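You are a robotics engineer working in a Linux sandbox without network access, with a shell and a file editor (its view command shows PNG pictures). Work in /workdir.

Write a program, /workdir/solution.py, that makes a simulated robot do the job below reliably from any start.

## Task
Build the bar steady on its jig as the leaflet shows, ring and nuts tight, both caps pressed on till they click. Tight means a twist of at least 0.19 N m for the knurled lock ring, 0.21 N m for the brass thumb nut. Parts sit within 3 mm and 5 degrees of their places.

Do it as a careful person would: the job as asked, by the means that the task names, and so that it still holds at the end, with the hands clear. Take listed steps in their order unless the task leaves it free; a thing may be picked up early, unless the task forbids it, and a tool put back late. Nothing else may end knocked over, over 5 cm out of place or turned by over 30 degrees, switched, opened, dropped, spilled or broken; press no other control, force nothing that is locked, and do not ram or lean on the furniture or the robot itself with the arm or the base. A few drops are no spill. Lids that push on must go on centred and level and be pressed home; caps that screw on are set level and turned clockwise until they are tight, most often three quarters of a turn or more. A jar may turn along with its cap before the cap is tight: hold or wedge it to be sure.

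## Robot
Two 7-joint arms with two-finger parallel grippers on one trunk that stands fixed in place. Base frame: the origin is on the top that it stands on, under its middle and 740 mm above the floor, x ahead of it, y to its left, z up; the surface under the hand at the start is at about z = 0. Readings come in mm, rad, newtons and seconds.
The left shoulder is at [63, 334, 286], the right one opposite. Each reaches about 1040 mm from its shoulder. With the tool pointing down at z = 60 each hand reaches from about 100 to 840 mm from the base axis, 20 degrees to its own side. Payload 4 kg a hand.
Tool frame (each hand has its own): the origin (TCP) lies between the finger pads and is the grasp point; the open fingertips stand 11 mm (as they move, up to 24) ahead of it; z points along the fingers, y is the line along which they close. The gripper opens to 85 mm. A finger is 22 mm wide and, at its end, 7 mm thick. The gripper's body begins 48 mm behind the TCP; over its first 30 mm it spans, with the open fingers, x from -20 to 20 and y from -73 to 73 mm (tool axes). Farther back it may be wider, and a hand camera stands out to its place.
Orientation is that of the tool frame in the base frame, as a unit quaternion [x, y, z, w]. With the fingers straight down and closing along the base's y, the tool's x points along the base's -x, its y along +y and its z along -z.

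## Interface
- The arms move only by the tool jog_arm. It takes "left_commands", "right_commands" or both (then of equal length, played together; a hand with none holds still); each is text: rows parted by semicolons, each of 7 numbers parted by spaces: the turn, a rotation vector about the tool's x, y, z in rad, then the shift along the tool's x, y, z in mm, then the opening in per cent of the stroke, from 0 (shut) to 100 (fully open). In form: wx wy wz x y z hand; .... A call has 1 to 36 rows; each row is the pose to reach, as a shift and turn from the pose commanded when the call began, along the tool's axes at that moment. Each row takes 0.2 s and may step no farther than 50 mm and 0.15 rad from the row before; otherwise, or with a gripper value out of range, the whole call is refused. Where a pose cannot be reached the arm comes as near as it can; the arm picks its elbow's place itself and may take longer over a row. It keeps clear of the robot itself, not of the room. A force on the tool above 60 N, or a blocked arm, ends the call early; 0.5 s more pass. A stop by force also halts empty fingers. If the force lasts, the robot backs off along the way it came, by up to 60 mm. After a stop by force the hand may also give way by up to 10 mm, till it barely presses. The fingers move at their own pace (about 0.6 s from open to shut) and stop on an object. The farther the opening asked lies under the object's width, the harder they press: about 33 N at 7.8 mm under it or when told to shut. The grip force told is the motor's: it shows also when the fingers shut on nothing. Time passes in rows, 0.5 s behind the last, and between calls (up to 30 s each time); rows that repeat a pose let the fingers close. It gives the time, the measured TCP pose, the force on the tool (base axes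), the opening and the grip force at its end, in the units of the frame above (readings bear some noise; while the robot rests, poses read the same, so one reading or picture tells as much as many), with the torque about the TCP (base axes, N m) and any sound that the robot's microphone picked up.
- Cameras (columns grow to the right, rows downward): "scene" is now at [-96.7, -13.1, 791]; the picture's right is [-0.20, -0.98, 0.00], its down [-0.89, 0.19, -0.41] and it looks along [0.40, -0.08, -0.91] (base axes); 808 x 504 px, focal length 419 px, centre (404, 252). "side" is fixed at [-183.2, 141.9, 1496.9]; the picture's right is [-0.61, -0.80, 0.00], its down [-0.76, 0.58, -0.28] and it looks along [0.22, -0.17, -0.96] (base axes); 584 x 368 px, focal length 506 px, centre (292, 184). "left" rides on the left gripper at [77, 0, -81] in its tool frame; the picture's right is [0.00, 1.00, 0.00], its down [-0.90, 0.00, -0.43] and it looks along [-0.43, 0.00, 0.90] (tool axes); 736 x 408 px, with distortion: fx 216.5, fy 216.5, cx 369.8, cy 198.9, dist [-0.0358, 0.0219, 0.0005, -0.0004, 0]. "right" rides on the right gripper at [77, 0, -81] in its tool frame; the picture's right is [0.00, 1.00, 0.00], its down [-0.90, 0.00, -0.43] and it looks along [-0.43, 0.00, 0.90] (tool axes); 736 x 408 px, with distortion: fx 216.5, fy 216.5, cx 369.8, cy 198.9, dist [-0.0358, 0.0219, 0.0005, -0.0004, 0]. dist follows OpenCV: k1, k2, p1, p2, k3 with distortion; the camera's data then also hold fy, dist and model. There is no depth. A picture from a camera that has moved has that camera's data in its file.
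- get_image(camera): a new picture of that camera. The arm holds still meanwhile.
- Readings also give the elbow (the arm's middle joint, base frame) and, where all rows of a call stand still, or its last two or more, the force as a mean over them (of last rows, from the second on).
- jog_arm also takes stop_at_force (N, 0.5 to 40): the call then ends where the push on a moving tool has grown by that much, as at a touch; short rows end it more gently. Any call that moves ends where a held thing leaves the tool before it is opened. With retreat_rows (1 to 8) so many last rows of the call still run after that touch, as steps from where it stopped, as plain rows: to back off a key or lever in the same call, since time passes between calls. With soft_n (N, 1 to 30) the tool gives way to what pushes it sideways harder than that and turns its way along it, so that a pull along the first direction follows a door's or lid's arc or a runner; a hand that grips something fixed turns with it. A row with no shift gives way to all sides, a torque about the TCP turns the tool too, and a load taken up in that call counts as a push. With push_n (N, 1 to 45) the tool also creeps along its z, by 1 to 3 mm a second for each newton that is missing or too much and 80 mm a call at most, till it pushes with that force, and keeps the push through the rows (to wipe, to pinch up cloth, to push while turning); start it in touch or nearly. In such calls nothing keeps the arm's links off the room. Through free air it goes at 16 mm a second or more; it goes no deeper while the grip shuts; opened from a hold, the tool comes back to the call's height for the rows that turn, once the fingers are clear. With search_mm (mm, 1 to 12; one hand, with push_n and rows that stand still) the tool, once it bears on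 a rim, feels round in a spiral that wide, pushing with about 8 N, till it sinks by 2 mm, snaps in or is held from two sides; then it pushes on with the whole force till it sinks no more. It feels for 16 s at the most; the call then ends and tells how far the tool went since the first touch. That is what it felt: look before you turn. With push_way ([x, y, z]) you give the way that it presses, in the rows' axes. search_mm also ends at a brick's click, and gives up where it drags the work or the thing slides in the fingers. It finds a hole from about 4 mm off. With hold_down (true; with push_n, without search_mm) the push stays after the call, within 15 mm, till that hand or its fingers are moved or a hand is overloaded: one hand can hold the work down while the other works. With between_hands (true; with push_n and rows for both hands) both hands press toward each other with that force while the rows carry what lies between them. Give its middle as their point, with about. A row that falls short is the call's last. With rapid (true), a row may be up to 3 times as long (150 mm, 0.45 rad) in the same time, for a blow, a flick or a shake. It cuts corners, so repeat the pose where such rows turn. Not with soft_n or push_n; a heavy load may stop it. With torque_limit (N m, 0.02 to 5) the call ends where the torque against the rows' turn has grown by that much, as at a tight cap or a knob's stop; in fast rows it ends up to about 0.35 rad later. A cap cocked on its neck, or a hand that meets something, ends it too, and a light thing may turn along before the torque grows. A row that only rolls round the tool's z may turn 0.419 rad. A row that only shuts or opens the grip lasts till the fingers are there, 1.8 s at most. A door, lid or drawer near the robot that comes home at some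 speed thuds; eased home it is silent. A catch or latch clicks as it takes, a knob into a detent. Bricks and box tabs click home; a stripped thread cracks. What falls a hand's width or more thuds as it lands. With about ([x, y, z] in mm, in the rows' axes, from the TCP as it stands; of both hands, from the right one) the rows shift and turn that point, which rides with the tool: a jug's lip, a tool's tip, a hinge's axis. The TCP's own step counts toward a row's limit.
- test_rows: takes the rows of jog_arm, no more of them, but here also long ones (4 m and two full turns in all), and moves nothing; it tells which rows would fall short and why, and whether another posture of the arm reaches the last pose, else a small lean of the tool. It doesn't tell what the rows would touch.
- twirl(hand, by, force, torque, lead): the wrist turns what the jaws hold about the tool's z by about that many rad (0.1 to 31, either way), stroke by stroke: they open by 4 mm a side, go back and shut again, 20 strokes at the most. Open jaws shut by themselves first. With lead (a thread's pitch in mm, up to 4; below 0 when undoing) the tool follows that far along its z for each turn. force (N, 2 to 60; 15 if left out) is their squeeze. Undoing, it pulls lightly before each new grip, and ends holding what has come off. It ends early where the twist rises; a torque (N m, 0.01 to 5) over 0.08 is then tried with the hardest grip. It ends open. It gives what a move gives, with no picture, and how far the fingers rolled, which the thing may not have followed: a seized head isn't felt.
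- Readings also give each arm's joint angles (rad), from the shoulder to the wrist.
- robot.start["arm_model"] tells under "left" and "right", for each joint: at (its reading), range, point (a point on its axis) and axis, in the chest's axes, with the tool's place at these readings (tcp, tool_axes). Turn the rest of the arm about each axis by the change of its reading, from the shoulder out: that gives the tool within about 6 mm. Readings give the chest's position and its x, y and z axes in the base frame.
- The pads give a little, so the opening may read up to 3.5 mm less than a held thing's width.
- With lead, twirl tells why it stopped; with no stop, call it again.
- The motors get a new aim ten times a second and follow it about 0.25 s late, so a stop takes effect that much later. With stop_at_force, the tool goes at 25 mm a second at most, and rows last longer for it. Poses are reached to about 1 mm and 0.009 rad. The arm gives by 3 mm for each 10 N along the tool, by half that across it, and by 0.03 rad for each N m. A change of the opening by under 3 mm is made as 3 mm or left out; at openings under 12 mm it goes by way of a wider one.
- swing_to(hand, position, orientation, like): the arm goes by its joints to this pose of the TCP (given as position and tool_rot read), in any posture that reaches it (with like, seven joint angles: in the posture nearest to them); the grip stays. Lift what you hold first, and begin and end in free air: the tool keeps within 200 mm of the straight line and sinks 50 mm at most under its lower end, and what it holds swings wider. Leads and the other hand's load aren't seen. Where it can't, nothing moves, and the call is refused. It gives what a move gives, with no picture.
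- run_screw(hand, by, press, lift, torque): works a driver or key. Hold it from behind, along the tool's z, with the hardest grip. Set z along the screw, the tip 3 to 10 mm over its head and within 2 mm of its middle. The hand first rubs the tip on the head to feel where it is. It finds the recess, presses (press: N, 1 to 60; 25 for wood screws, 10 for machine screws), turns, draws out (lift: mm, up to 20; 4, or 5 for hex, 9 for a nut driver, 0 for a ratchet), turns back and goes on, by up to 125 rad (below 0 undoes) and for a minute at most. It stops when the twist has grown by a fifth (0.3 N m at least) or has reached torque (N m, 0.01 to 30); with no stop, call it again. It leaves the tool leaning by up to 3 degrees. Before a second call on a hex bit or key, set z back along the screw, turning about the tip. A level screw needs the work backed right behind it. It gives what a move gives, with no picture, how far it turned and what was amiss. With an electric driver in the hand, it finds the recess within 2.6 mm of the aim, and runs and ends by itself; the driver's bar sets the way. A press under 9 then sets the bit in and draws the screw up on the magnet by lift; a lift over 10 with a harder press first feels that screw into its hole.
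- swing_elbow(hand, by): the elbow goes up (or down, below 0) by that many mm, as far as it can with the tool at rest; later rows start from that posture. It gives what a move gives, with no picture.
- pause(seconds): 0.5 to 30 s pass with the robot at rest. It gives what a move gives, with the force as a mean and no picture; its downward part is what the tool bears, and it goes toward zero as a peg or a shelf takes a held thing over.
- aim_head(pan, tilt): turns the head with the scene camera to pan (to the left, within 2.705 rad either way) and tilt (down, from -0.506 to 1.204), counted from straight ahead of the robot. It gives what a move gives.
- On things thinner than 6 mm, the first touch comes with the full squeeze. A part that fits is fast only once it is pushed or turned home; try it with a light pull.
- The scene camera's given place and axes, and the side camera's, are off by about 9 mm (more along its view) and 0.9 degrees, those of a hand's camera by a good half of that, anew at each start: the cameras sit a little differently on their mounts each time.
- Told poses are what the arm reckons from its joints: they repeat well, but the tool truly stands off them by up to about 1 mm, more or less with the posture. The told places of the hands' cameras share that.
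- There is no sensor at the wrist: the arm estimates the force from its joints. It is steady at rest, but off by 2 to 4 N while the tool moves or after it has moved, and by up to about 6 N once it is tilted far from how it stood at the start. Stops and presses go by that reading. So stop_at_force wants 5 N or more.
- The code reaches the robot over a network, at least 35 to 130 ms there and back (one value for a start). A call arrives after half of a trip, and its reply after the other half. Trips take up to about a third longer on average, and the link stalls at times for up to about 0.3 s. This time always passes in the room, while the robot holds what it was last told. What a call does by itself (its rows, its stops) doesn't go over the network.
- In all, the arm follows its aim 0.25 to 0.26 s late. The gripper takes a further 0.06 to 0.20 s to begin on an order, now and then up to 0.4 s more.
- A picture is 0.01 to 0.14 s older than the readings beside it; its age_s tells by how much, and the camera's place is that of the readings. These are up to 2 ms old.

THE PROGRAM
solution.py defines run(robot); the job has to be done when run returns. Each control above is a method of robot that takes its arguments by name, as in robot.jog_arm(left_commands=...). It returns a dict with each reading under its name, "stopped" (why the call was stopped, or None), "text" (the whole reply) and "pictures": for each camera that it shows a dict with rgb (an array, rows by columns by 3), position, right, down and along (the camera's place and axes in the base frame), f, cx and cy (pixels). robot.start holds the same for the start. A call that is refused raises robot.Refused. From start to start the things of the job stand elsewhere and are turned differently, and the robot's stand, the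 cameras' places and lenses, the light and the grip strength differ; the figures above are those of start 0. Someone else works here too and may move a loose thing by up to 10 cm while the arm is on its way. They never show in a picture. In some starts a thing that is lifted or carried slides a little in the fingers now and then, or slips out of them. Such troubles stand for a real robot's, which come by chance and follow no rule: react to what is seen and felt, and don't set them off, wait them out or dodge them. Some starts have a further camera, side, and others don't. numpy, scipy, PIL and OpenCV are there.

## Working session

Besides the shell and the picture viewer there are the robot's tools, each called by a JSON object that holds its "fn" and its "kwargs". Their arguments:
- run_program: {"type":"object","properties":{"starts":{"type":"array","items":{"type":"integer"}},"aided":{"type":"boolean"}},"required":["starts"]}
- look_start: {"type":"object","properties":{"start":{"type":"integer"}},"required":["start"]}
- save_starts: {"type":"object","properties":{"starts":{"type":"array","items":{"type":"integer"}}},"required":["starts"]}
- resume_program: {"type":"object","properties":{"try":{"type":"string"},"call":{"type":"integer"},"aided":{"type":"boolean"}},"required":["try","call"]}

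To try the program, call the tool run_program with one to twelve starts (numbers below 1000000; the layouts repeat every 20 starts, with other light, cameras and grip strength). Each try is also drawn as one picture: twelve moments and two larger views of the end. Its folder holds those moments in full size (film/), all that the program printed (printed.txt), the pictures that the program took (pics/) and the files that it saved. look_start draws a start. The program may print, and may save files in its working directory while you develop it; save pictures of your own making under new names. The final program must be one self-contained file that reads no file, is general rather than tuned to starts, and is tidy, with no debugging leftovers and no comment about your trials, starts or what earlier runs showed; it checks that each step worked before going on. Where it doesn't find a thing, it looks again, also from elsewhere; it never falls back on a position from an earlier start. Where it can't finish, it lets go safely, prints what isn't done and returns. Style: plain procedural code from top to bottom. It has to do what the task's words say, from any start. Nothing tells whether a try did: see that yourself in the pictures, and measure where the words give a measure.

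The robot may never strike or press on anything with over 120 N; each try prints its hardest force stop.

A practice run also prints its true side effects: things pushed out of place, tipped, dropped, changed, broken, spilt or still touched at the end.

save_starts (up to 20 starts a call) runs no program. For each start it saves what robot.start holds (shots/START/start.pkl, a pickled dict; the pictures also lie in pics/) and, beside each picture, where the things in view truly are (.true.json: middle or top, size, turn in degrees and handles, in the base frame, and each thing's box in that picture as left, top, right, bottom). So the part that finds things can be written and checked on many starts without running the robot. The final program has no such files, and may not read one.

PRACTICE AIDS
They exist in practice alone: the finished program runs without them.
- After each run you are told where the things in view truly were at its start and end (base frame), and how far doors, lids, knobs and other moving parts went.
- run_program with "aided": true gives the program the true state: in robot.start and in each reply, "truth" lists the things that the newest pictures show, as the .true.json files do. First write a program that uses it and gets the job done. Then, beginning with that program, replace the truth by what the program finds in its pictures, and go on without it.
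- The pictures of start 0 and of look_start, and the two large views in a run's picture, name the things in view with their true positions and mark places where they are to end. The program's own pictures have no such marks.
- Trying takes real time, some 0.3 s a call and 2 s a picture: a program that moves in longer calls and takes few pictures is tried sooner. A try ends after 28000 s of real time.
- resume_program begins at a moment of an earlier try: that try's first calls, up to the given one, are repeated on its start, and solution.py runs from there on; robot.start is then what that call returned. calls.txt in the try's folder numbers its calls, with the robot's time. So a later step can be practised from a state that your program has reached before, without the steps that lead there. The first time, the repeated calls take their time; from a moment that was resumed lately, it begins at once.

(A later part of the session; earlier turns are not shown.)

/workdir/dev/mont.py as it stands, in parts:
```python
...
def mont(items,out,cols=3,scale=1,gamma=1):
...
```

{"fn": "run_program", "kwargs": {"starts": [100,101,102,103,104,105,106,107,108,109,110,111]}}

```text
start 100: the program ran to its end; ended at 1529 s after 930 calls; force stops 0; side effects: none; picture: runs/031_start100/film.png
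truly, at the start (base frame, mm): bronze sleeve middle [120.0, 193.0, 35.0], turned 140.0 degrees; blue steady housing middle [389.0, 260.0, 25.0], turned 105.0 degrees; ball bearing middle [118.0, 29.0, 6.0], turned -149.0 degrees; ball bearing middle [29.0, 85.0, 6.0], turned -5.0 degrees; black spacer ring middle [308.0, 93.0, 6.0], turned 25.0 degrees; short link middle [238.0, -361.0, 19.0], turned 14.0 degrees; short link middle [251.0, -416.0, 19.0], turned 14.0 degrees; short link middle [265.0, -471.0, 19.0], turned 14.0 degrees; knurled lock ring middle [125.0, -147.0, 9.0], turned 95.0 degrees; brass thumb nut middle [308.0, -290.0, 8.0], turned -162.0 degrees; brass thumb nut middle [162.0, -251.0, 8.0], turned -123.0 degrees; brass thumb nut middle [466.0, -473.0, 8.0], turned 2.0 degrees; yellow dust cap middle [524.0, -431.0, 10.0], turned 34.0 degrees; red grease cap middle [454.0, -34.0, 8.0], turned -36.0 degrees; leaflet middle [589.0, -91.0, 133.0], turned -88.0 degrees; wooden link rest middle [251.0, -416.0, 8.0], turned 14.0 degrees
truly, at the end (base frame, mm): bronze sleeve middle [312.0, -105.0, 47.0], turned 98.0 degrees; blue steady housing middle [325.0, -105.0, 37.0], turned -90.0 degrees; ball bearing middle [312.0, -105.0, 50.0], turned -99.0 degrees; ball bearing middle [312.0, -105.0, 26.0], turned -76.0 degrees; black spacer ring middle [312.0, -105.0, 38.0], turned 13.0 degrees; short link middle [382.0, -64.0, 26.0], turned 89.0 degrees; short link middle [243.0, -65.0, 26.0], turned 30.0 degrees; short link middle [312.0, -187.0, 26.0], turned -30.0 degrees; knurled lock ring middle [312.0, -105.0, 66.0], turned 133.0 degrees; brass thumb nut middle [382.0, -105.0, 38.0], turned -103.0 degrees; brass thumb nut middle [277.0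, -166.0, 38.0], turned -69.0 degrees; brass thumb nut middle [278.0, -44.0, 38.0], turned 124.0 degrees; yellow dust cap middle [312.0, -105.0, 84.0], turned 95.0 degrees; red grease cap middle [262.0, -105.0, 38.0], turned -49.0 degrees
The bar steady is built.

start 101: the program ran to its end; ended at 1594 s after 957 calls; force stops 0; side effects: none; picture: runs/031_start101/film.png
truly, at the start (base frame, mm): bronze sleeve middle [304.0, -269.0, 35.0], turned 126.0 degrees; blue steady housing middle [339.0, 231.0, 25.0], turned -10.0 degrees; ball bearing middle [179.0, 243.0, 6.0], turned 13.0 degrees; ball bearing middle [80.0, -68.0, 6.0], turned -121.0 degrees; black spacer ring middle [232.0, 87.0, 6.0], turned -48.0 degrees; short link middle [321.0, -340.0, 19.0], turned 4.0 degrees; short link middle [326.0, -397.0, 19.0], turned 4.0 degrees; short link middle [330.0, -453.0, 19.0], turned 4.0 degrees; knurled lock ring middle [169.0, -408.0, 9.0], turned 10.0 degrees; brass thumb nut middle [179.0, -601.0, 8.0], turned 59.0 degrees; brass thumb nut middle [273.0, -541.0, 8.0], turned 40.0 degrees; yellow dust cap middle [72.0, -203.0, 10.0], turned 179.0 degrees; red grease cap middle [135.0, 77.0, 8.0], turned -97.0 degrees; leaflet middle [532.0, -103.0, 133.0], turned -88.0 degrees; wooden link rest middle [326.0, -397.0, 8.0], turned 4.0 degrees
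truly, at the end (base frame, mm): bronze sleeve middle [262.0, -105.0, 47.0], turned 162.0 degrees; blue steady housing middle [275.0, -105.0, 37.0], turned -90.0 degrees; ball bearing middle [262.0, -105.0, 26.0], turned -10.0 degrees; ball bearing middle [262.0, -105.0, 50.0], turned -43.0 degrees; black spacer ring middle [262.0, -105.0, 38.0], turned -66.0 degrees; short link middle [262.0, -187.0, 26.0], turned -30.0 degrees; short link middle [192.0, -65.0, 26.0], turned 30.0 degrees; short link middle [333.0, -65.0, 26.0], turned 90.0 degrees; knurled lock ring middle [262.0, -105.0, 66.0], turned 128.0 degrees; brass thumb nut middle [227.0, -45.0, 38.0], turned -70.0 degrees; brass thumb nut middle [227.0, -166.0, 38.0], turned -137.0 degrees; brass thumb nut middle [332.0, -105.0, 38.0], turned -109.0 degrees; yellow dust cap middle [262.0, -105.0, 84.0], turned -155.0 degrees; red grease cap middle [212.0, -105.0, 38.0], turned 177.0 degrees
the fingers did not close on the middle of the lock ring; trying again
the left arm was stopped on its way: stopped (left hand): the held thing left the tool; the commanded pose is now the measured one; trying again
The bar steady is built.

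start 102: the program ran to its end; ended at 1470 s after 895 calls; force stops 0; side effects: none; picture: runs/031_start102/film.png
truly, at the start (base frame, mm): bronze sleeve middle [239.0, 100.0, 35.0], turned -1.0 degrees; blue steady housing middle [476.0, 214.0, 25.0], turned -163.0 degrees; ball bearing middle [397.0, 60.0, 6.0], turned 144.0 degrees; ball bearing middle [272.0, 368.0, 6.0], turned 152.0 degrees; black spacer ring middle [151.0, 192.0, 6.0], turned -30.0 degrees; short link middle [338.0, -297.0, 19.0], turned -1.0 degrees; short link middle [337.0, -354.0, 19.0], turned -1.0 degrees; short link middle [335.0, -411.0, 19.0], turned -1.0 degrees; knurled lock ring middle [95.0, -72.0, 9.0], turned 179.0 degrees; brass thumb nut middle [395.0, -583.0, 8.0], turned 83.0 degrees; brass thumb nut middle [428.0, -271.0, 8.0], turned 127.0 degrees; brass thumb nut middle [95.0, -509.0, 8.0], turned 161.0 degrees; yellow dust cap middle [212.0, -398.0, 10.0], turned -17.0 degrees; red grease cap middle [138.0, 10.0, 8.0], turned -175.0 degrees; leaflet middle [577.0, -168.0, 133.0], turned -90.0 degrees; wooden link rest middle [337.0, -354.0, 8.0], turned -1.0 degrees
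truly, at the end (base frame, mm): bronze sleeve middle [312.0, -105.0, 47.0], turned -9.0 degrees; blue steady housing middle [325.0, -105.0, 37.0], turned -90.0 degrees; ball bearing middle [312.0, -105.0, 26.0], turned 131.0 degrees; ball bearing middle [312.0, -105.0, 50.0], turned 131.0 degrees; black spacer ring middle [312.0, -105.0, 38.0], turned -71.0 degrees; short link middle [243.0, -65.0, 26.0], turned 30.0 degrees; short link middle [312.0, -186.0, 26.0], turned -31.0 degrees; short link middle [383.0, -65.0, 26.0], turned 90.0 degrees; knurled lock ring middle [312.0, -105.0, 66.0], turned -114.0 degrees; brass thumb nut middle [382.0, -105.0, 38.0], turned -105.0 degrees; brass thumb nut middle [278.0, -44.0, 38.0], turned -58.0 degrees; brass thumb nut middle [277.0, -166.0, 38.0], turned -35.0 degrees; yellow dust cap middle [312.0, -105.0, 84.0], turned 30.0 degrees; red grease cap middle [262.0, -105.0, 38.0], turned 136.0 degrees
the fingers did not close on the middle of the lock ring; trying again
there is no room to take the red cap from this side; trying again
The bar steady is built.

start 103: the program ran to its end; ended at 2142 s after 1275 calls; force stops 0; side effects: none; picture: runs/031_start103/film.png
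truly, at the start (base frame, mm): bronze sleeve middle [456.0, -173.0, 35.0], turned 154.0 degrees; blue steady housing middle [396.0, 239.0, 25.0], turned -102.0 degrees; ball bearing middle [285.0, 71.0, 6.0], turned -47.0 degrees; ball bearing middle [195.0, 166.0, 6.0], turned -16.0 degrees; black spacer ring middle [187.0, 366.0, 6.0], turned 76.0 degrees; short link middle [331.0, -310.0, 19.0], turned 0.0 degrees; short link middle [331.0, -367.0, 19.0], turned 0.0 degrees; short link middle [330.0, -424.0, 19.0], turned 0.0 degrees; knurled lock ring middle [110.0, -159.0, 9.0], turned -102.0 degrees; brass thumb nut middle [436.0, -232.0, 8.0], turned -9.0 degrees; brass thumb nut middle [128.0, -541.0, 8.0], turned -143.0 degrees; brass thumb nut middle [435.0, -562.0, 8.0], turned -89.0 degrees; yellow dust cap middle [148.0, -243.0, 10.0], turned 0.0 degrees; red grease cap middle [314.0, -261.0, 8.0], turned 76.0 degrees; leaflet middle [603.0, -170.0, 133.0], turned -90.0 degrees; wooden link rest middle [331.0, -367.0, 8.0], turned 0.0 degrees
truly, at the end (base frame, mm): bronze sleeve middle [312.0, -105.0, 47.0], turned 141.0 degrees; blue steady housing middle [325.0, -105.0, 37.0], turned -90.0 degrees; ball bearing middle [312.0, -105.0, 50.0], turned -54.0 degrees; ball bearing middle [312.0, -105.0, 26.0], turned -45.0 degrees; black spacer ring middle [312.0, -105.0, 38.0], turned 45.0 degrees; short link middle [311.0, -185.0, 26.0], turned -30.0 degrees; short link middle [383.0, -65.0, 26.0], turned 90.0 degrees; short link middle [242.0, -65.0, 26.0], turned 30.0 degrees; knurled lock ring middle [312.0, -105.0, 66.0], turned -67.0 degrees; brass thumb nut middle [278.0, -44.0, 38.0], turned 51.0 degrees; brass thumb nut middle [277.0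, -166.0, 38.0], turned 13.0 degrees; brass thumb nut middle [382.0, -106.0, 38.0], turned 8.0 degrees; yellow dust cap middle [312.0, -105.0, 84.0], turned 30.0 degrees; red grease cap middle [262.0, -105.0, 38.0], turned 154.0 degrees
the right arm was stopped on its way: stopped (right hand): the held thing left the tool; the commanded pose is now the measured one; trying again
The bar steady is built.

start 104: the program ran to its end; ended at 1643 s after 964 calls; force stops 0; side effects: none; picture: runs/031_start104/film.png
truly, at the start (base frame, mm): bronze sleeve middle [190.0, 191.0, 35.0], turned 139.0 degrees; blue steady housing middle [324.0, 160.0, 25.0], turned -111.0 degrees; ball bearing middle [117.0, 35.0, 6.0], turned 141.0 degrees; ball bearing middle [27.0, 223.0, 6.0], turned 97.0 degrees; black spacer ring middle [108.0, 219.0, 6.0], turned 120.0 degrees; short link middle [317.0, -379.0, 19.0], turned 11.0 degrees; short link middle [328.0, -435.0, 19.0], turned 11.0 degrees; short link middle [339.0, -491.0, 19.0], turned 11.0 degrees; knurled lock ring middle [196.0, -380.0, 9.0], turned -157.0 degrees; brass thumb nut middle [41.0, -222.0, 8.0], turned -30.0 degrees; brass thumb nut middle [87.0, -424.0, 8.0], turned 10.0 degrees; brass thumb nut middle [389.0, -303.0, 8.0], turned 114.0 degrees; yellow dust cap middle [194.0, -599.0, 10.0], turned -104.0 degrees; red grease cap middle [240.0, 34.0, 8.0], turned 8.0 degrees; leaflet middle [557.0, -139.0, 133.0], turned -90.0 degrees; wooden link rest middle [328.0, -435.0, 8.0], turned 11.0 degrees
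truly, at the end (base frame, mm): bronze sleeve middle [262.0, -155.0, 47.0], turned 105.0 degrees; blue steady housing middle [275.0, -155.0, 37.0], turned -90.0 degrees; ball bearing middle [262.0, -155.0, 50.0], turned 125.0 degrees; ball bearing middle [262.0, -155.0, 26.0], turned 102.0 degrees; black spacer ring middle [262.0, -155.0, 38.0], turned 35.0 degrees; short link middle [262.0, -236.0, 26.0], turned -31.0 degrees; short link middle [193.0, -114.0, 26.0], turned 30.0 degrees; short link middle [333.0, -114.0, 26.0], turned 90.0 degrees; knurled lock ring middle [262.0, -155.0, 66.0], turned -137.0 degrees; brass thumb nut middle [227.0, -94.0, 38.0], turned -28.0 degrees; brass thumb nut middle [227.0, -215.0, 38.0], turned 25.0 degrees; brass thumb nut middle [332.0, -155.0, 38.0], turned -143.0 degrees; yellow dust cap middle [262.0, -155.0, 84.0], turned 1.0 degrees; red grease cap middle [212.0, -155.0, 38.0], turned -18.0 degrees
the fingers did not close on the middle of the spacer; trying again
The bar steady is built.

start 105: the program ran to its end; ended at 2216 s after 1309 calls; force stops 0; side effects: none; picture: runs/031_start105/film.png
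truly, at the start (base frame, mm): bronze sleeve middle [433.0, -192.0, 35.0], turned 130.0 degrees; blue steady housing middle [500.0, 137.0, 25.0], turned -33.0 degrees; ball bearing middle [122.0, -168.0, 6.0], turned 127.0 degrees; ball bearing middle [301.0, 4.0, 6.0], turned 110.0 degrees; black spacer ring middle [83.0, 144.0, 6.0], turned 140.0 degrees; short link middle [328.0, -428.0, 19.0], turned -19.0 degrees; short link middle [309.0, -482.0, 19.0], turned -19.0 degrees; short link middle [290.0, -536.0, 19.0], turned -19.0 degrees; knurled lock ring middle [171.0, -494.0, 9.0], turned -59.0 degrees; brass thumb nut middle [150.0, -316.0, 8.0], turned -148.0 degrees; brass thumb nut middle [217.0, -664.0, 8.0], turned 68.0 degrees; brass thumb nut middle [164.0, -394.0, 8.0], turned -46.0 degrees; yellow dust cap middle [422.0, -578.0, 10.0], turned -173.0 degrees; red grease cap middle [416.0, -426.0, 8.0], turned -148.0 degrees; wooden link rest middle [309.0, -482.0, 8.0], turned -19.0 degrees; leaflet middle [583.0, -261.0, 133.0], turned -86.0 degrees
truly, at the end (base frame, mm): bronze sleeve middle [312.0, -205.0, 47.0], turned 122.0 degrees; blue steady housing middle [325.0, -205.0, 37.0], turned -90.0 degrees; ball bearing middle [312.0, -205.0, 26.0], turned 155.0 degrees; ball bearing middle [312.0, -205.0, 50.0], turned 86.0 degrees; black spacer ring middle [312.0, -205.0, 38.0], turned 83.0 degrees; short link middle [311.0, -286.0, 26.0], turned -30.0 degrees; short link middle [382.0, -165.0, 26.0], turned 90.0 degrees; short link middle [242.0, -165.0, 26.0], turned 30.0 degrees; knurled lock ring middle [312.0, -205.0, 66.0], turned 48.0 degrees; brass thumb nut middle [277.0, -265.0, 38.0], turned -51.0 degrees; brass thumb nut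 middle [382.0, -206.0, 38.0], turned -103.0 degrees; brass thumb nut middle [277.0, -144.0, 38.0], turned -32.0 degrees; yellow dust cap middle [312.0, -205.0, 84.0], turned -117.0 degrees; red grease cap middle [262.0, -205.0, 38.0], turned -23.0 degrees
the fingers did not close on the middle of the lock ring; trying again
The bar steady is built.

start 106: the program ran to its end; ended at 1499 s after 903 calls; force stops 0; side effects: none; picture: runs/031_start106/film.png
truly, at the start (base frame, mm): bronze sleeve middle [423.0, 79.0, 35.0], turned -40.0 degrees; blue steady housing middle [445.0, 233.0, 25.0], turned 103.0 degrees; ball bearing middle [118.0, -45.0, 6.0], turned -109.0 degrees; ball bearing middle [105.0, 116.0, 6.0], turned 112.0 degrees; black spacer ring middle [311.0, 340.0, 6.0], turned -5.0 degrees; short link middle [308.0, -289.0, 19.0], turned 14.0 degrees; short link middle [322.0, -344.0, 19.0], turned 14.0 degrees; short link middle [336.0, -399.0, 19.0], turned 14.0 degrees; knurled lock ring middle [438.0, -515.0, 9.0], turned -56.0 degrees; brass thumb nut middle [158.0, -130.0, 8.0], turned 41.0 degrees; brass thumb nut middle [106.0, -403.0, 8.0], turned 173.0 degrees; brass thumb nut middle [439.0, -311.0, 8.0], turned 99.0 degrees; yellow dust cap middle [456.0, -410.0, 10.0], turned 164.0 degrees; red grease cap middle [220.0, 184.0, 8.0], turned -78.0 degrees; leaflet middle [600.0, -94.0, 133.0], turned -86.0 degrees; wooden link rest middle [322.0, -344.0, 8.0], turned 14.0 degrees
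truly, at the end (base frame, mm): bronze sleeve middle [312.0, -105.0, 47.0], turned -66.0 degrees; blue steady housing middle [325.0, -105.0, 37.0], turned -90.0 degrees; ball bearing middle [312.0, -105.0, 50.0], turned -115.0 degrees; ball bearing middle [312.0, -105.0, 26.0], turned 65.0 degrees; black spacer ring middle [312.0, -105.0, 38.0], turned -25.0 degrees; short link middle [382.0, -64.0, 26.0], turned 90.0 degrees; short link middle [312.0, -186.0, 26.0], turned -31.0 degrees; short link middle [242.0, -65.0, 26.0], turned 30.0 degrees; knurled lock ring middle [312.0, -105.0, 66.0], turned 34.0 degrees; brass thumb nut middle [277.0, -45.0, 38.0], turned 59.0 degrees; brass thumb nut middle [277.0, -166.0, 38.0], turned 73.0 degrees; brass thumb nut middle [382.0, -105.0, 38.0], turned -134.0 degrees; yellow dust cap middle [312.0, -105.0, 84.0], turned -149.0 degrees; red grease cap middle [262.0, -105.0, 38.0], turned -24.0 degrees
the fingers did not close on the middle of the spacer; trying again
there is no room to take the bearing from this side; trying again
The bar steady is built.

start 107: the program ran to its end; ended at 1447 s after 878 calls; force stops 0; side effects: none; picture: runs/031_start107/film.png
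truly, at the start (base frame, mm): bronze sleeve middle [98.0, -243.0, 35.0], turned 74.0 degrees; blue steady housing middle [374.0, 225.0, 25.0], turned -147.0 degrees; ball bearing middle [101.0, -129.0, 6.0], turned 72.0 degrees; ball bearing middle [144.0, 128.0, 6.0], turned 4.0 degrees; black spacer ring middle [168.0, 369.0, 6.0], turned -10.0 degrees; short link middle [388.0, -317.0, 19.0], turned -15.0 degrees; short link middle [374.0, -372.0, 19.0], turned -15.0 degrees; short link middle [359.0, -428.0, 19.0], turned -15.0 degrees; knurled lock ring middle [197.0, -553.0, 9.0], turned -178.0 degrees; brass thumb nut middle [234.0, -332.0, 8.0], turned 111.0 degrees; brass thumb nut middle [262.0, -275.0, 8.0], turned 95.0 degrees; brass thumb nut middle [178.0, -350.0, 8.0], turned -82.0 degrees; yellow dust cap middle [354.0, -499.0, 10.0], turned -48.0 degrees; red grease cap middle [249.0, 62.0, 8.0], turned -86.0 degrees; leaflet middle [615.0, -31.0, 133.0], turned -92.0 degrees; wooden link rest middle [374.0, -372.0, 8.0], turned -15.0 degrees
truly, at the end (base frame, mm): bronze sleeve middle [312.0, -105.0, 47.0], turned 25.0 degrees; blue steady housing middle [325.0, -105.0, 37.0], turned -90.0 degrees; ball bearing middle [312.0, -105.0, 26.0], turned 109.0 degrees; ball bearing middle [312.0, -105.0, 50.0], turned -34.0 degrees; black spacer ring middle [312.0, -105.0, 38.0], turned -57.0 degrees; short link middle [312.0, -186.0, 26.0], turned -30.0 degrees; short link middle [242.0, -64.0, 26.0], turned 30.0 degrees; short link middle [383.0, -65.0, 26.0], turned 90.0 degrees; knurled lock ring middle [312.0, -105.0, 66.0], turned -66.0 degrees; brass thumb nut middle [278.0, -44.0, 38.0], turned -102.0 degrees; brass thumb nut middle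 [382.0, -106.0, 38.0], turned 164.0 degrees; brass thumb nut middle [277.0, -165.0, 38.0], turned 38.0 degrees; yellow dust cap middle [312.0, -105.0, 84.0], turned 17.0 degrees; red grease cap middle [262.0, -105.0, 38.0], turned -90.0 degrees
The bar steady is built.

start 108: the program ran to its end; ended at 1828 s after 1108 calls; force stops 0; side effects: none; picture: runs/031_start108/film.png
truly, at the start (base frame, mm): bronze sleeve middle [108.0, -237.0, 35.0], turned -22.0 degrees; blue steady housing middle [156.0, -9.0, 25.0], turned -92.0 degrees; ball bearing middle [270.0, 171.0, 6.0], turned 103.0 degrees; ball bearing middle [396.0, -38.0, 6.0], turned 96.0 degrees; black spacer ring middle [112.0, 191.0, 6.0], turned -86.0 degrees; short link middle [409.0, -365.0, 19.0], turned -5.0 degrees; short link middle [404.0, -422.0, 19.0], turned -5.0 degrees; short link middle [398.0, -479.0, 19.0], turned -5.0 degrees; knurled lock ring middle [183.0, -586.0, 9.0], turned 163.0 degrees; brass thumb nut middle [37.0, -238.0, 8.0], turned 153.0 degrees; brass thumb nut middle [131.0, -399.0, 8.0], turned 175.0 degrees; brass thumb nut middle [273.0, -359.0, 8.0], turned 154.0 degrees; yellow dust cap middle [368.0, -585.0, 10.0], turned 159.0 degrees; red grease cap middle [256.0, 63.0, 8.0], turned 138.0 degrees; leaflet middle [606.0, -208.0, 133.0], turned -86.0 degrees; wooden link rest middle [404.0, -422.0, 8.0], turned -5.0 degrees
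truly, at the end (base frame, mm): bronze sleeve middle [312.0, -205.0, 47.0], turned 28.0 degrees; blue steady housing middle [325.0, -205.0, 37.0], turned -90.0 degrees; ball bearing middle [312.0, -205.0, 26.0], turned 64.0 degrees; ball bearing middle [312.0, -205.0, 50.0], turned 82.0 degrees; black spacer ring middle [312.0, -205.0, 38.0], turned -139.0 degrees; short link middle [311.0, -286.0, 26.0], turned -30.0 degrees; short link middle [242.0, -164.0, 26.0], turned 31.0 degrees; short link middle [382.0, -165.0, 26.0], turned 89.0 degrees; knurled lock ring middle [312.0, -205.0, 66.0], turned -90.0 degrees; brass thumb nut middle [278.0, -144.0, 38.0], turned -64.0 degrees; brass thumb nut middle [277.0, -266.0, 38.0], turned 105.0 degrees; brass thumb nut middle [382.0, -206.0, 38.0], turned -95.0 degrees; yellow dust cap middle [312.0, -205.0, 84.0], turned -141.0 degrees; red grease cap middle [262.0, -205.0, 38.0], turned 120.0 degrees
the fingers did not close on the middle of the bearing; trying again
the left arm was stopped on its way: stopped (left hand): the held thing left the tool; the commanded pose is now the measured one; trying again
there is no room to take the nut from this side; trying again
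the left arm was stopped on its way: stopped (left hand): the held thing left the tool; the commanded pose is now the measured one; trying again
The bar steady is built.

start 109: the program ran to its end; ended at 1563 s after 925 calls; force stops 0; side effects: none; picture: runs/031_start109/film.png
truly, at the start (base frame, mm): bronze sleeve middle [69.0, -188.0, 35.0], turned -10.0 degrees; blue steady housing middle [355.0, 186.0, 25.0], turned 8.0 degrees; ball bearing middle [283.0, 21.0, 6.0], turned 96.0 degrees; ball bearing middle [202.0, 72.0, 6.0], turned 52.0 degrees; black spacer ring middle [202.0, -13.0, 6.0], turned 57.0 degrees; short link middle [368.0, -435.0, 19.0], turned -8.0 degrees; short link middle [360.0, -491.0, 19.0], turned -8.0 degrees; short link middle [352.0, -548.0, 19.0], turned -8.0 degrees; knurled lock ring middle [177.0, -707.0, 9.0], turned -69.0 degrees; brass thumb nut middle [321.0, -365.0, 8.0], turned -83.0 degrees; brass thumb nut middle [94.0, -479.0, 8.0], turned 123.0 degrees; brass thumb nut middle [303.0, -696.0, 8.0], turned -41.0 degrees; yellow dust cap middle [188.0, -469.0, 10.0], turned -127.0 degrees; red grease cap middle [436.0, -254.0, 8.0], turned 179.0 degrees; leaflet middle [590.0, -192.0, 133.0], turned -100.0 degrees; wooden link rest middle [360.0, -491.0, 8.0], turned -8.0 degrees
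truly, at the end (base frame, mm): bronze sleeve middle [312.0, -205.0, 47.0], turned 25.0 degrees; blue steady housing middle [325.0, -205.0, 37.0], turned -90.0 degrees; ball bearing middle [312.0, -205.0, 26.0], turned 72.0 degrees; ball bearing middle [312.0, -205.0, 50.0], turned 12.0 degrees; black spacer ring middle [312.0, -205.0, 38.0], turned 13.0 degrees; short link middle [311.0, -286.0, 26.0], turned -30.0 degrees; short link middle [242.0, -165.0, 26.0], turned 30.0 degrees; short link middle [383.0, -165.0, 26.0], turned 90.0 degrees; knurled lock ring middle [312.0, -205.0, 66.0], turned 109.0 degrees; brass thumb nut middle [278.0, -144.0, 38.0], turned 129.0 degrees; brass thumb nut middle [277.0, -266.0, 38.0], turned 40.0 degrees; brass thumb nut middle [382.0, -205.0, 38.0], turned 135.0 degrees; yellow dust cap middle [312.0, -205.0, 84.0], turned -153.0 degrees; red grease cap middle [262.0, -205.0, 38.0], turned 177.0 degrees
the fingers did not close on the middle of the yellow cap; trying again
The bar steady is built.

start 110: the program ran to its end; ended at 1486 s after 873 calls; force stops 0; side effects: none; picture: runs/031_start110/film.png
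truly, at the start (base frame, mm): bronze sleeve middle [206.0, 313.0, 35.0], turned 37.0 degrees; blue steady housing middle [394.0, 217.0, 25.0], turned 92.0 degrees; ball bearing middle [230.0, 90.0, 6.0], turned -50.0 degrees; ball bearing middle [284.0, 427.0, 6.0], turned 78.0 degrees; black spacer ring middle [128.0, 172.0, 6.0], turned -78.0 degrees; short link middle [335.0, -334.0, 19.0], turned -10.0 degrees; short link middle [325.0, -391.0, 19.0], turned -10.0 degrees; short link middle [315.0, -447.0, 19.0], turned -10.0 degrees; knurled lock ring middle [189.0, -288.0, 9.0], turned 125.0 degrees; brass thumb nut middle [89.0, -145.0, 8.0], turned -34.0 degrees; brass thumb nut middle [303.0, -545.0, 8.0], turned -102.0 degrees; brass thumb nut middle [370.0, -273.0, 8.0], turned 76.0 degrees; yellow dust cap middle [475.0, -356.0, 10.0], turned -126.0 degrees; red grease cap middle [458.0, -196.0, 8.0], turned -103.0 degrees; leaflet middle [588.0, -28.0, 133.0], turned -89.0 degrees; wooden link rest middle [325.0, -391.0, 8.0], turned -10.0 degrees
truly, at the end (base frame, mm): bronze sleeve middle [312.0, -105.0, 47.0], turned 4.0 degrees; blue steady housing middle [325.0, -105.0, 37.0], turned -90.0 degrees; ball bearing middle [312.0, -105.0, 26.0], turned -72.0 degrees; black spacer ring middle [312.0, -105.0, 38.0], turned -117.0 degrees; short link middle [382.0, -65.0, 26.0], turned 89.0 degrees; short link middle [311.0, -186.0, 26.0], turned -31.0 degrees; short link middle [242.0, -65.0, 26.0], turned 30.0 degrees; knurled lock ring middle [312.0, -105.0, 66.0], turned 141.0 degrees; brass thumb nut middle [382.0, -105.0, 38.0], turned 43.0 degrees; brass thumb nut middle [277.0, -44.0, 38.0], turned 39.0 degrees; brass thumb nut middle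 [277.0, -165.0, 38.0], turned -119.0 degrees; yellow dust cap middle [312.0, -105.0, 84.0], turned -92.0 degrees; red grease cap middle [262.0, -105.0, 38.0], turned -96.0 degrees
the nut slipped out of the fingers; trying again
The bar steady is built.

start 111: the program ran to its end; ended at 1831 s after 1094 calls; force stops 0; side effects: none; picture: runs/031_start111/film.png
truly, at the start (base frame, mm): bronze sleeve middle [101.0, -146.0, 35.0], turned -139.0 degrees; blue steady housing middle [331.0, 230.0, 25.0], turned -6.0 degrees; ball bearing middle [117.0, -75.0, 6.0], turned 154.0 degrees; ball bearing middle [117.0, 101.0, 6.0], turned -64.0 degrees; black spacer ring middle [278.0, -10.0, 6.0], turned 103.0 degrees; short link middle [258.0, -381.0, 19.0], turned -9.0 degrees; short link middle [249.0, -437.0, 19.0], turned -9.0 degrees; short link middle [240.0, -494.0, 19.0], turned -9.0 degrees; knurled lock ring middle [123.0, -419.0, 9.0], turned 104.0 degrees; brass thumb nut middle [428.0, -373.0, 8.0], turned -149.0 degrees; brass thumb nut middle [345.0, -537.0, 8.0], turned -43.0 degrees; brass thumb nut middle [256.0, -597.0, 8.0], turned -157.0 degrees; yellow dust cap middle [304.0, -727.0, 10.0], turned 99.0 degrees; red grease cap middle [439.0, -227.0, 8.0], turned -21.0 degrees; leaflet middle [599.0, -296.0, 133.0], turned -83.0 degrees; wooden link rest middle [249.0, -437.0, 8.0], turned -9.0 degrees
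truly, at the end (base frame, mm): bronze sleeve middle [312.0, -205.0, 47.0], turned -115.0 degrees; blue steady housing middle [325.0, -205.0, 37.0], turned -90.0 degrees; ball bearing middle [312.0, -205.0, 50.0], turned 172.0 degrees; ball bearing middle [312.0, -205.0, 26.0], turned -116.0 degrees; short link middle [311.0, -286.0, 26.0], turned -30.0 degrees; short link middle [242.0, -165.0, 26.0], turned 30.0 degrees; short link middle [382.0, -165.0, 26.0], turned 90.0 degrees; knurled lock ring middle [312.0, -205.0, 66.0], turned -96.0 degrees; brass thumb nut middle [277.0, -265.0, 38.0], turned -61.0 degrees; brass thumb nut middle [277.0, -144.0, 38.0], turned -134.0 degrees; brass thumb nut middle [382.0, -205.0, 38.0], turned 21.0 degrees; yellow dust cap middle [312.0, -205.0, 84.0], turned 178.0 degrees; red grease cap middle [262.0, -205.0, 38.0], turned -27.0 degrees
the fingers did not close on the middle of the spacer; trying again
The bar steady is built.
```

```bash
cd /workdir; ls runs/031_start110 runs/031_start110/pics | head -60 | tr '\n' ' '; grep -n get_image runs/031_start110/calls.txt | sed -n 18,45p | cut -c1-100
```

```text
runs/031_start110: calls.txt film film.png pics printed.txt solution.py  runs/031_start110/pics: 000_left.json 000_left.png 000_right.json 000_right.png 000_scene.json 000_scene.png 000_side.json 000_side.png 001_scene.json 001_scene.png 007_left.json 007_left.png 009_left.json 009_left.png 012_left.json 012_left.png 014_left.json 014_left.png 017_left.json 017_left.png 025_right.json 025_right.png 028_right.json 028_right.png 031_right.json 031_right.png 033_right.json 033_right.png 036_right.json 036_right.png 041_scene.json 041_scene.png 043_scene.json 043_scene.png 045_scene.json 045_scene.png 047_scene.json 047_scene.png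 053_right.json 053_right.png 061_right.json 061_right.png 066_right.json 066_right.png 073_right.json 073_right.png 081_left.json 081_left.png 089_left.json 089_left.png 096_left.json 52:52 125.7 s get_image
58:58 132.3 s get_image
64:64 151.7 s get_image
71:71 160.2 s get_image
77:77 171.8 s get_image
83:83 180.2 s get_image
89:89 199.8 s get_image
96:96 208.5 s get_image
101:101 213.7 s get_image
112:112 229.1 s get_image
119:119 237.6 s get_image
124:124 243.2 s get_image
135:135 259.7 s get_image
150:150 283.1 s get_image
157:157 292.0 s get_image
162:162 297.7 s get_image
172:172 309.4 s get_image
179:179 329.6 s get_image
186:186 338.3 s get_image
191:191 343.5 s get_image
271:271 479.5 s get_image
277:277 499.5 s get_image
284:284 507.8 s get_image
288:288 513.9 s get_image
294:294 519.9 s get_image
296:296 523.7 s get_image
303:303 531.8 s get_image
309:309 540.4 s get_image
```

```bash
cd /workdir; ls runs/031_start110/pics/*.png | xargs -n1 basename | sed -n 26,44p | tr '\n' ' '; python3 - <<'E'
import cv2,glob,sys
sys.path.insert(0,'dev'); from mont import mont
fs=sorted(glob.glob('runs/031_start110/pics/*.png'))
fs=[f for f in fs if 150<int(f.split('/')[-1][:3])<215]
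ims=[]
for f in fs[:8]:
    im=cv2.imread(f)[90:330,220:520,::-1].copy(); im=cv2.resize(im,None,fx=1.3,fy=1.3); cv2.putText(im,f.split('/')[-1],(2,12),0,0.45,(255,255,0)); ims.append(im)
mont(ims,'tmp/a.png',cols=4)
E
```

```text
096_left.png 103_left.png 111_right.png 118_right.png 124_right.png 136_right.png 144_right.png 149_right.png 161_right.png 178_right.png 186_right.png 191_right.png 202_right.png 210_left.png 217_left.png 222_left.png 309_left.png 316_right.png 323_right.png 
```

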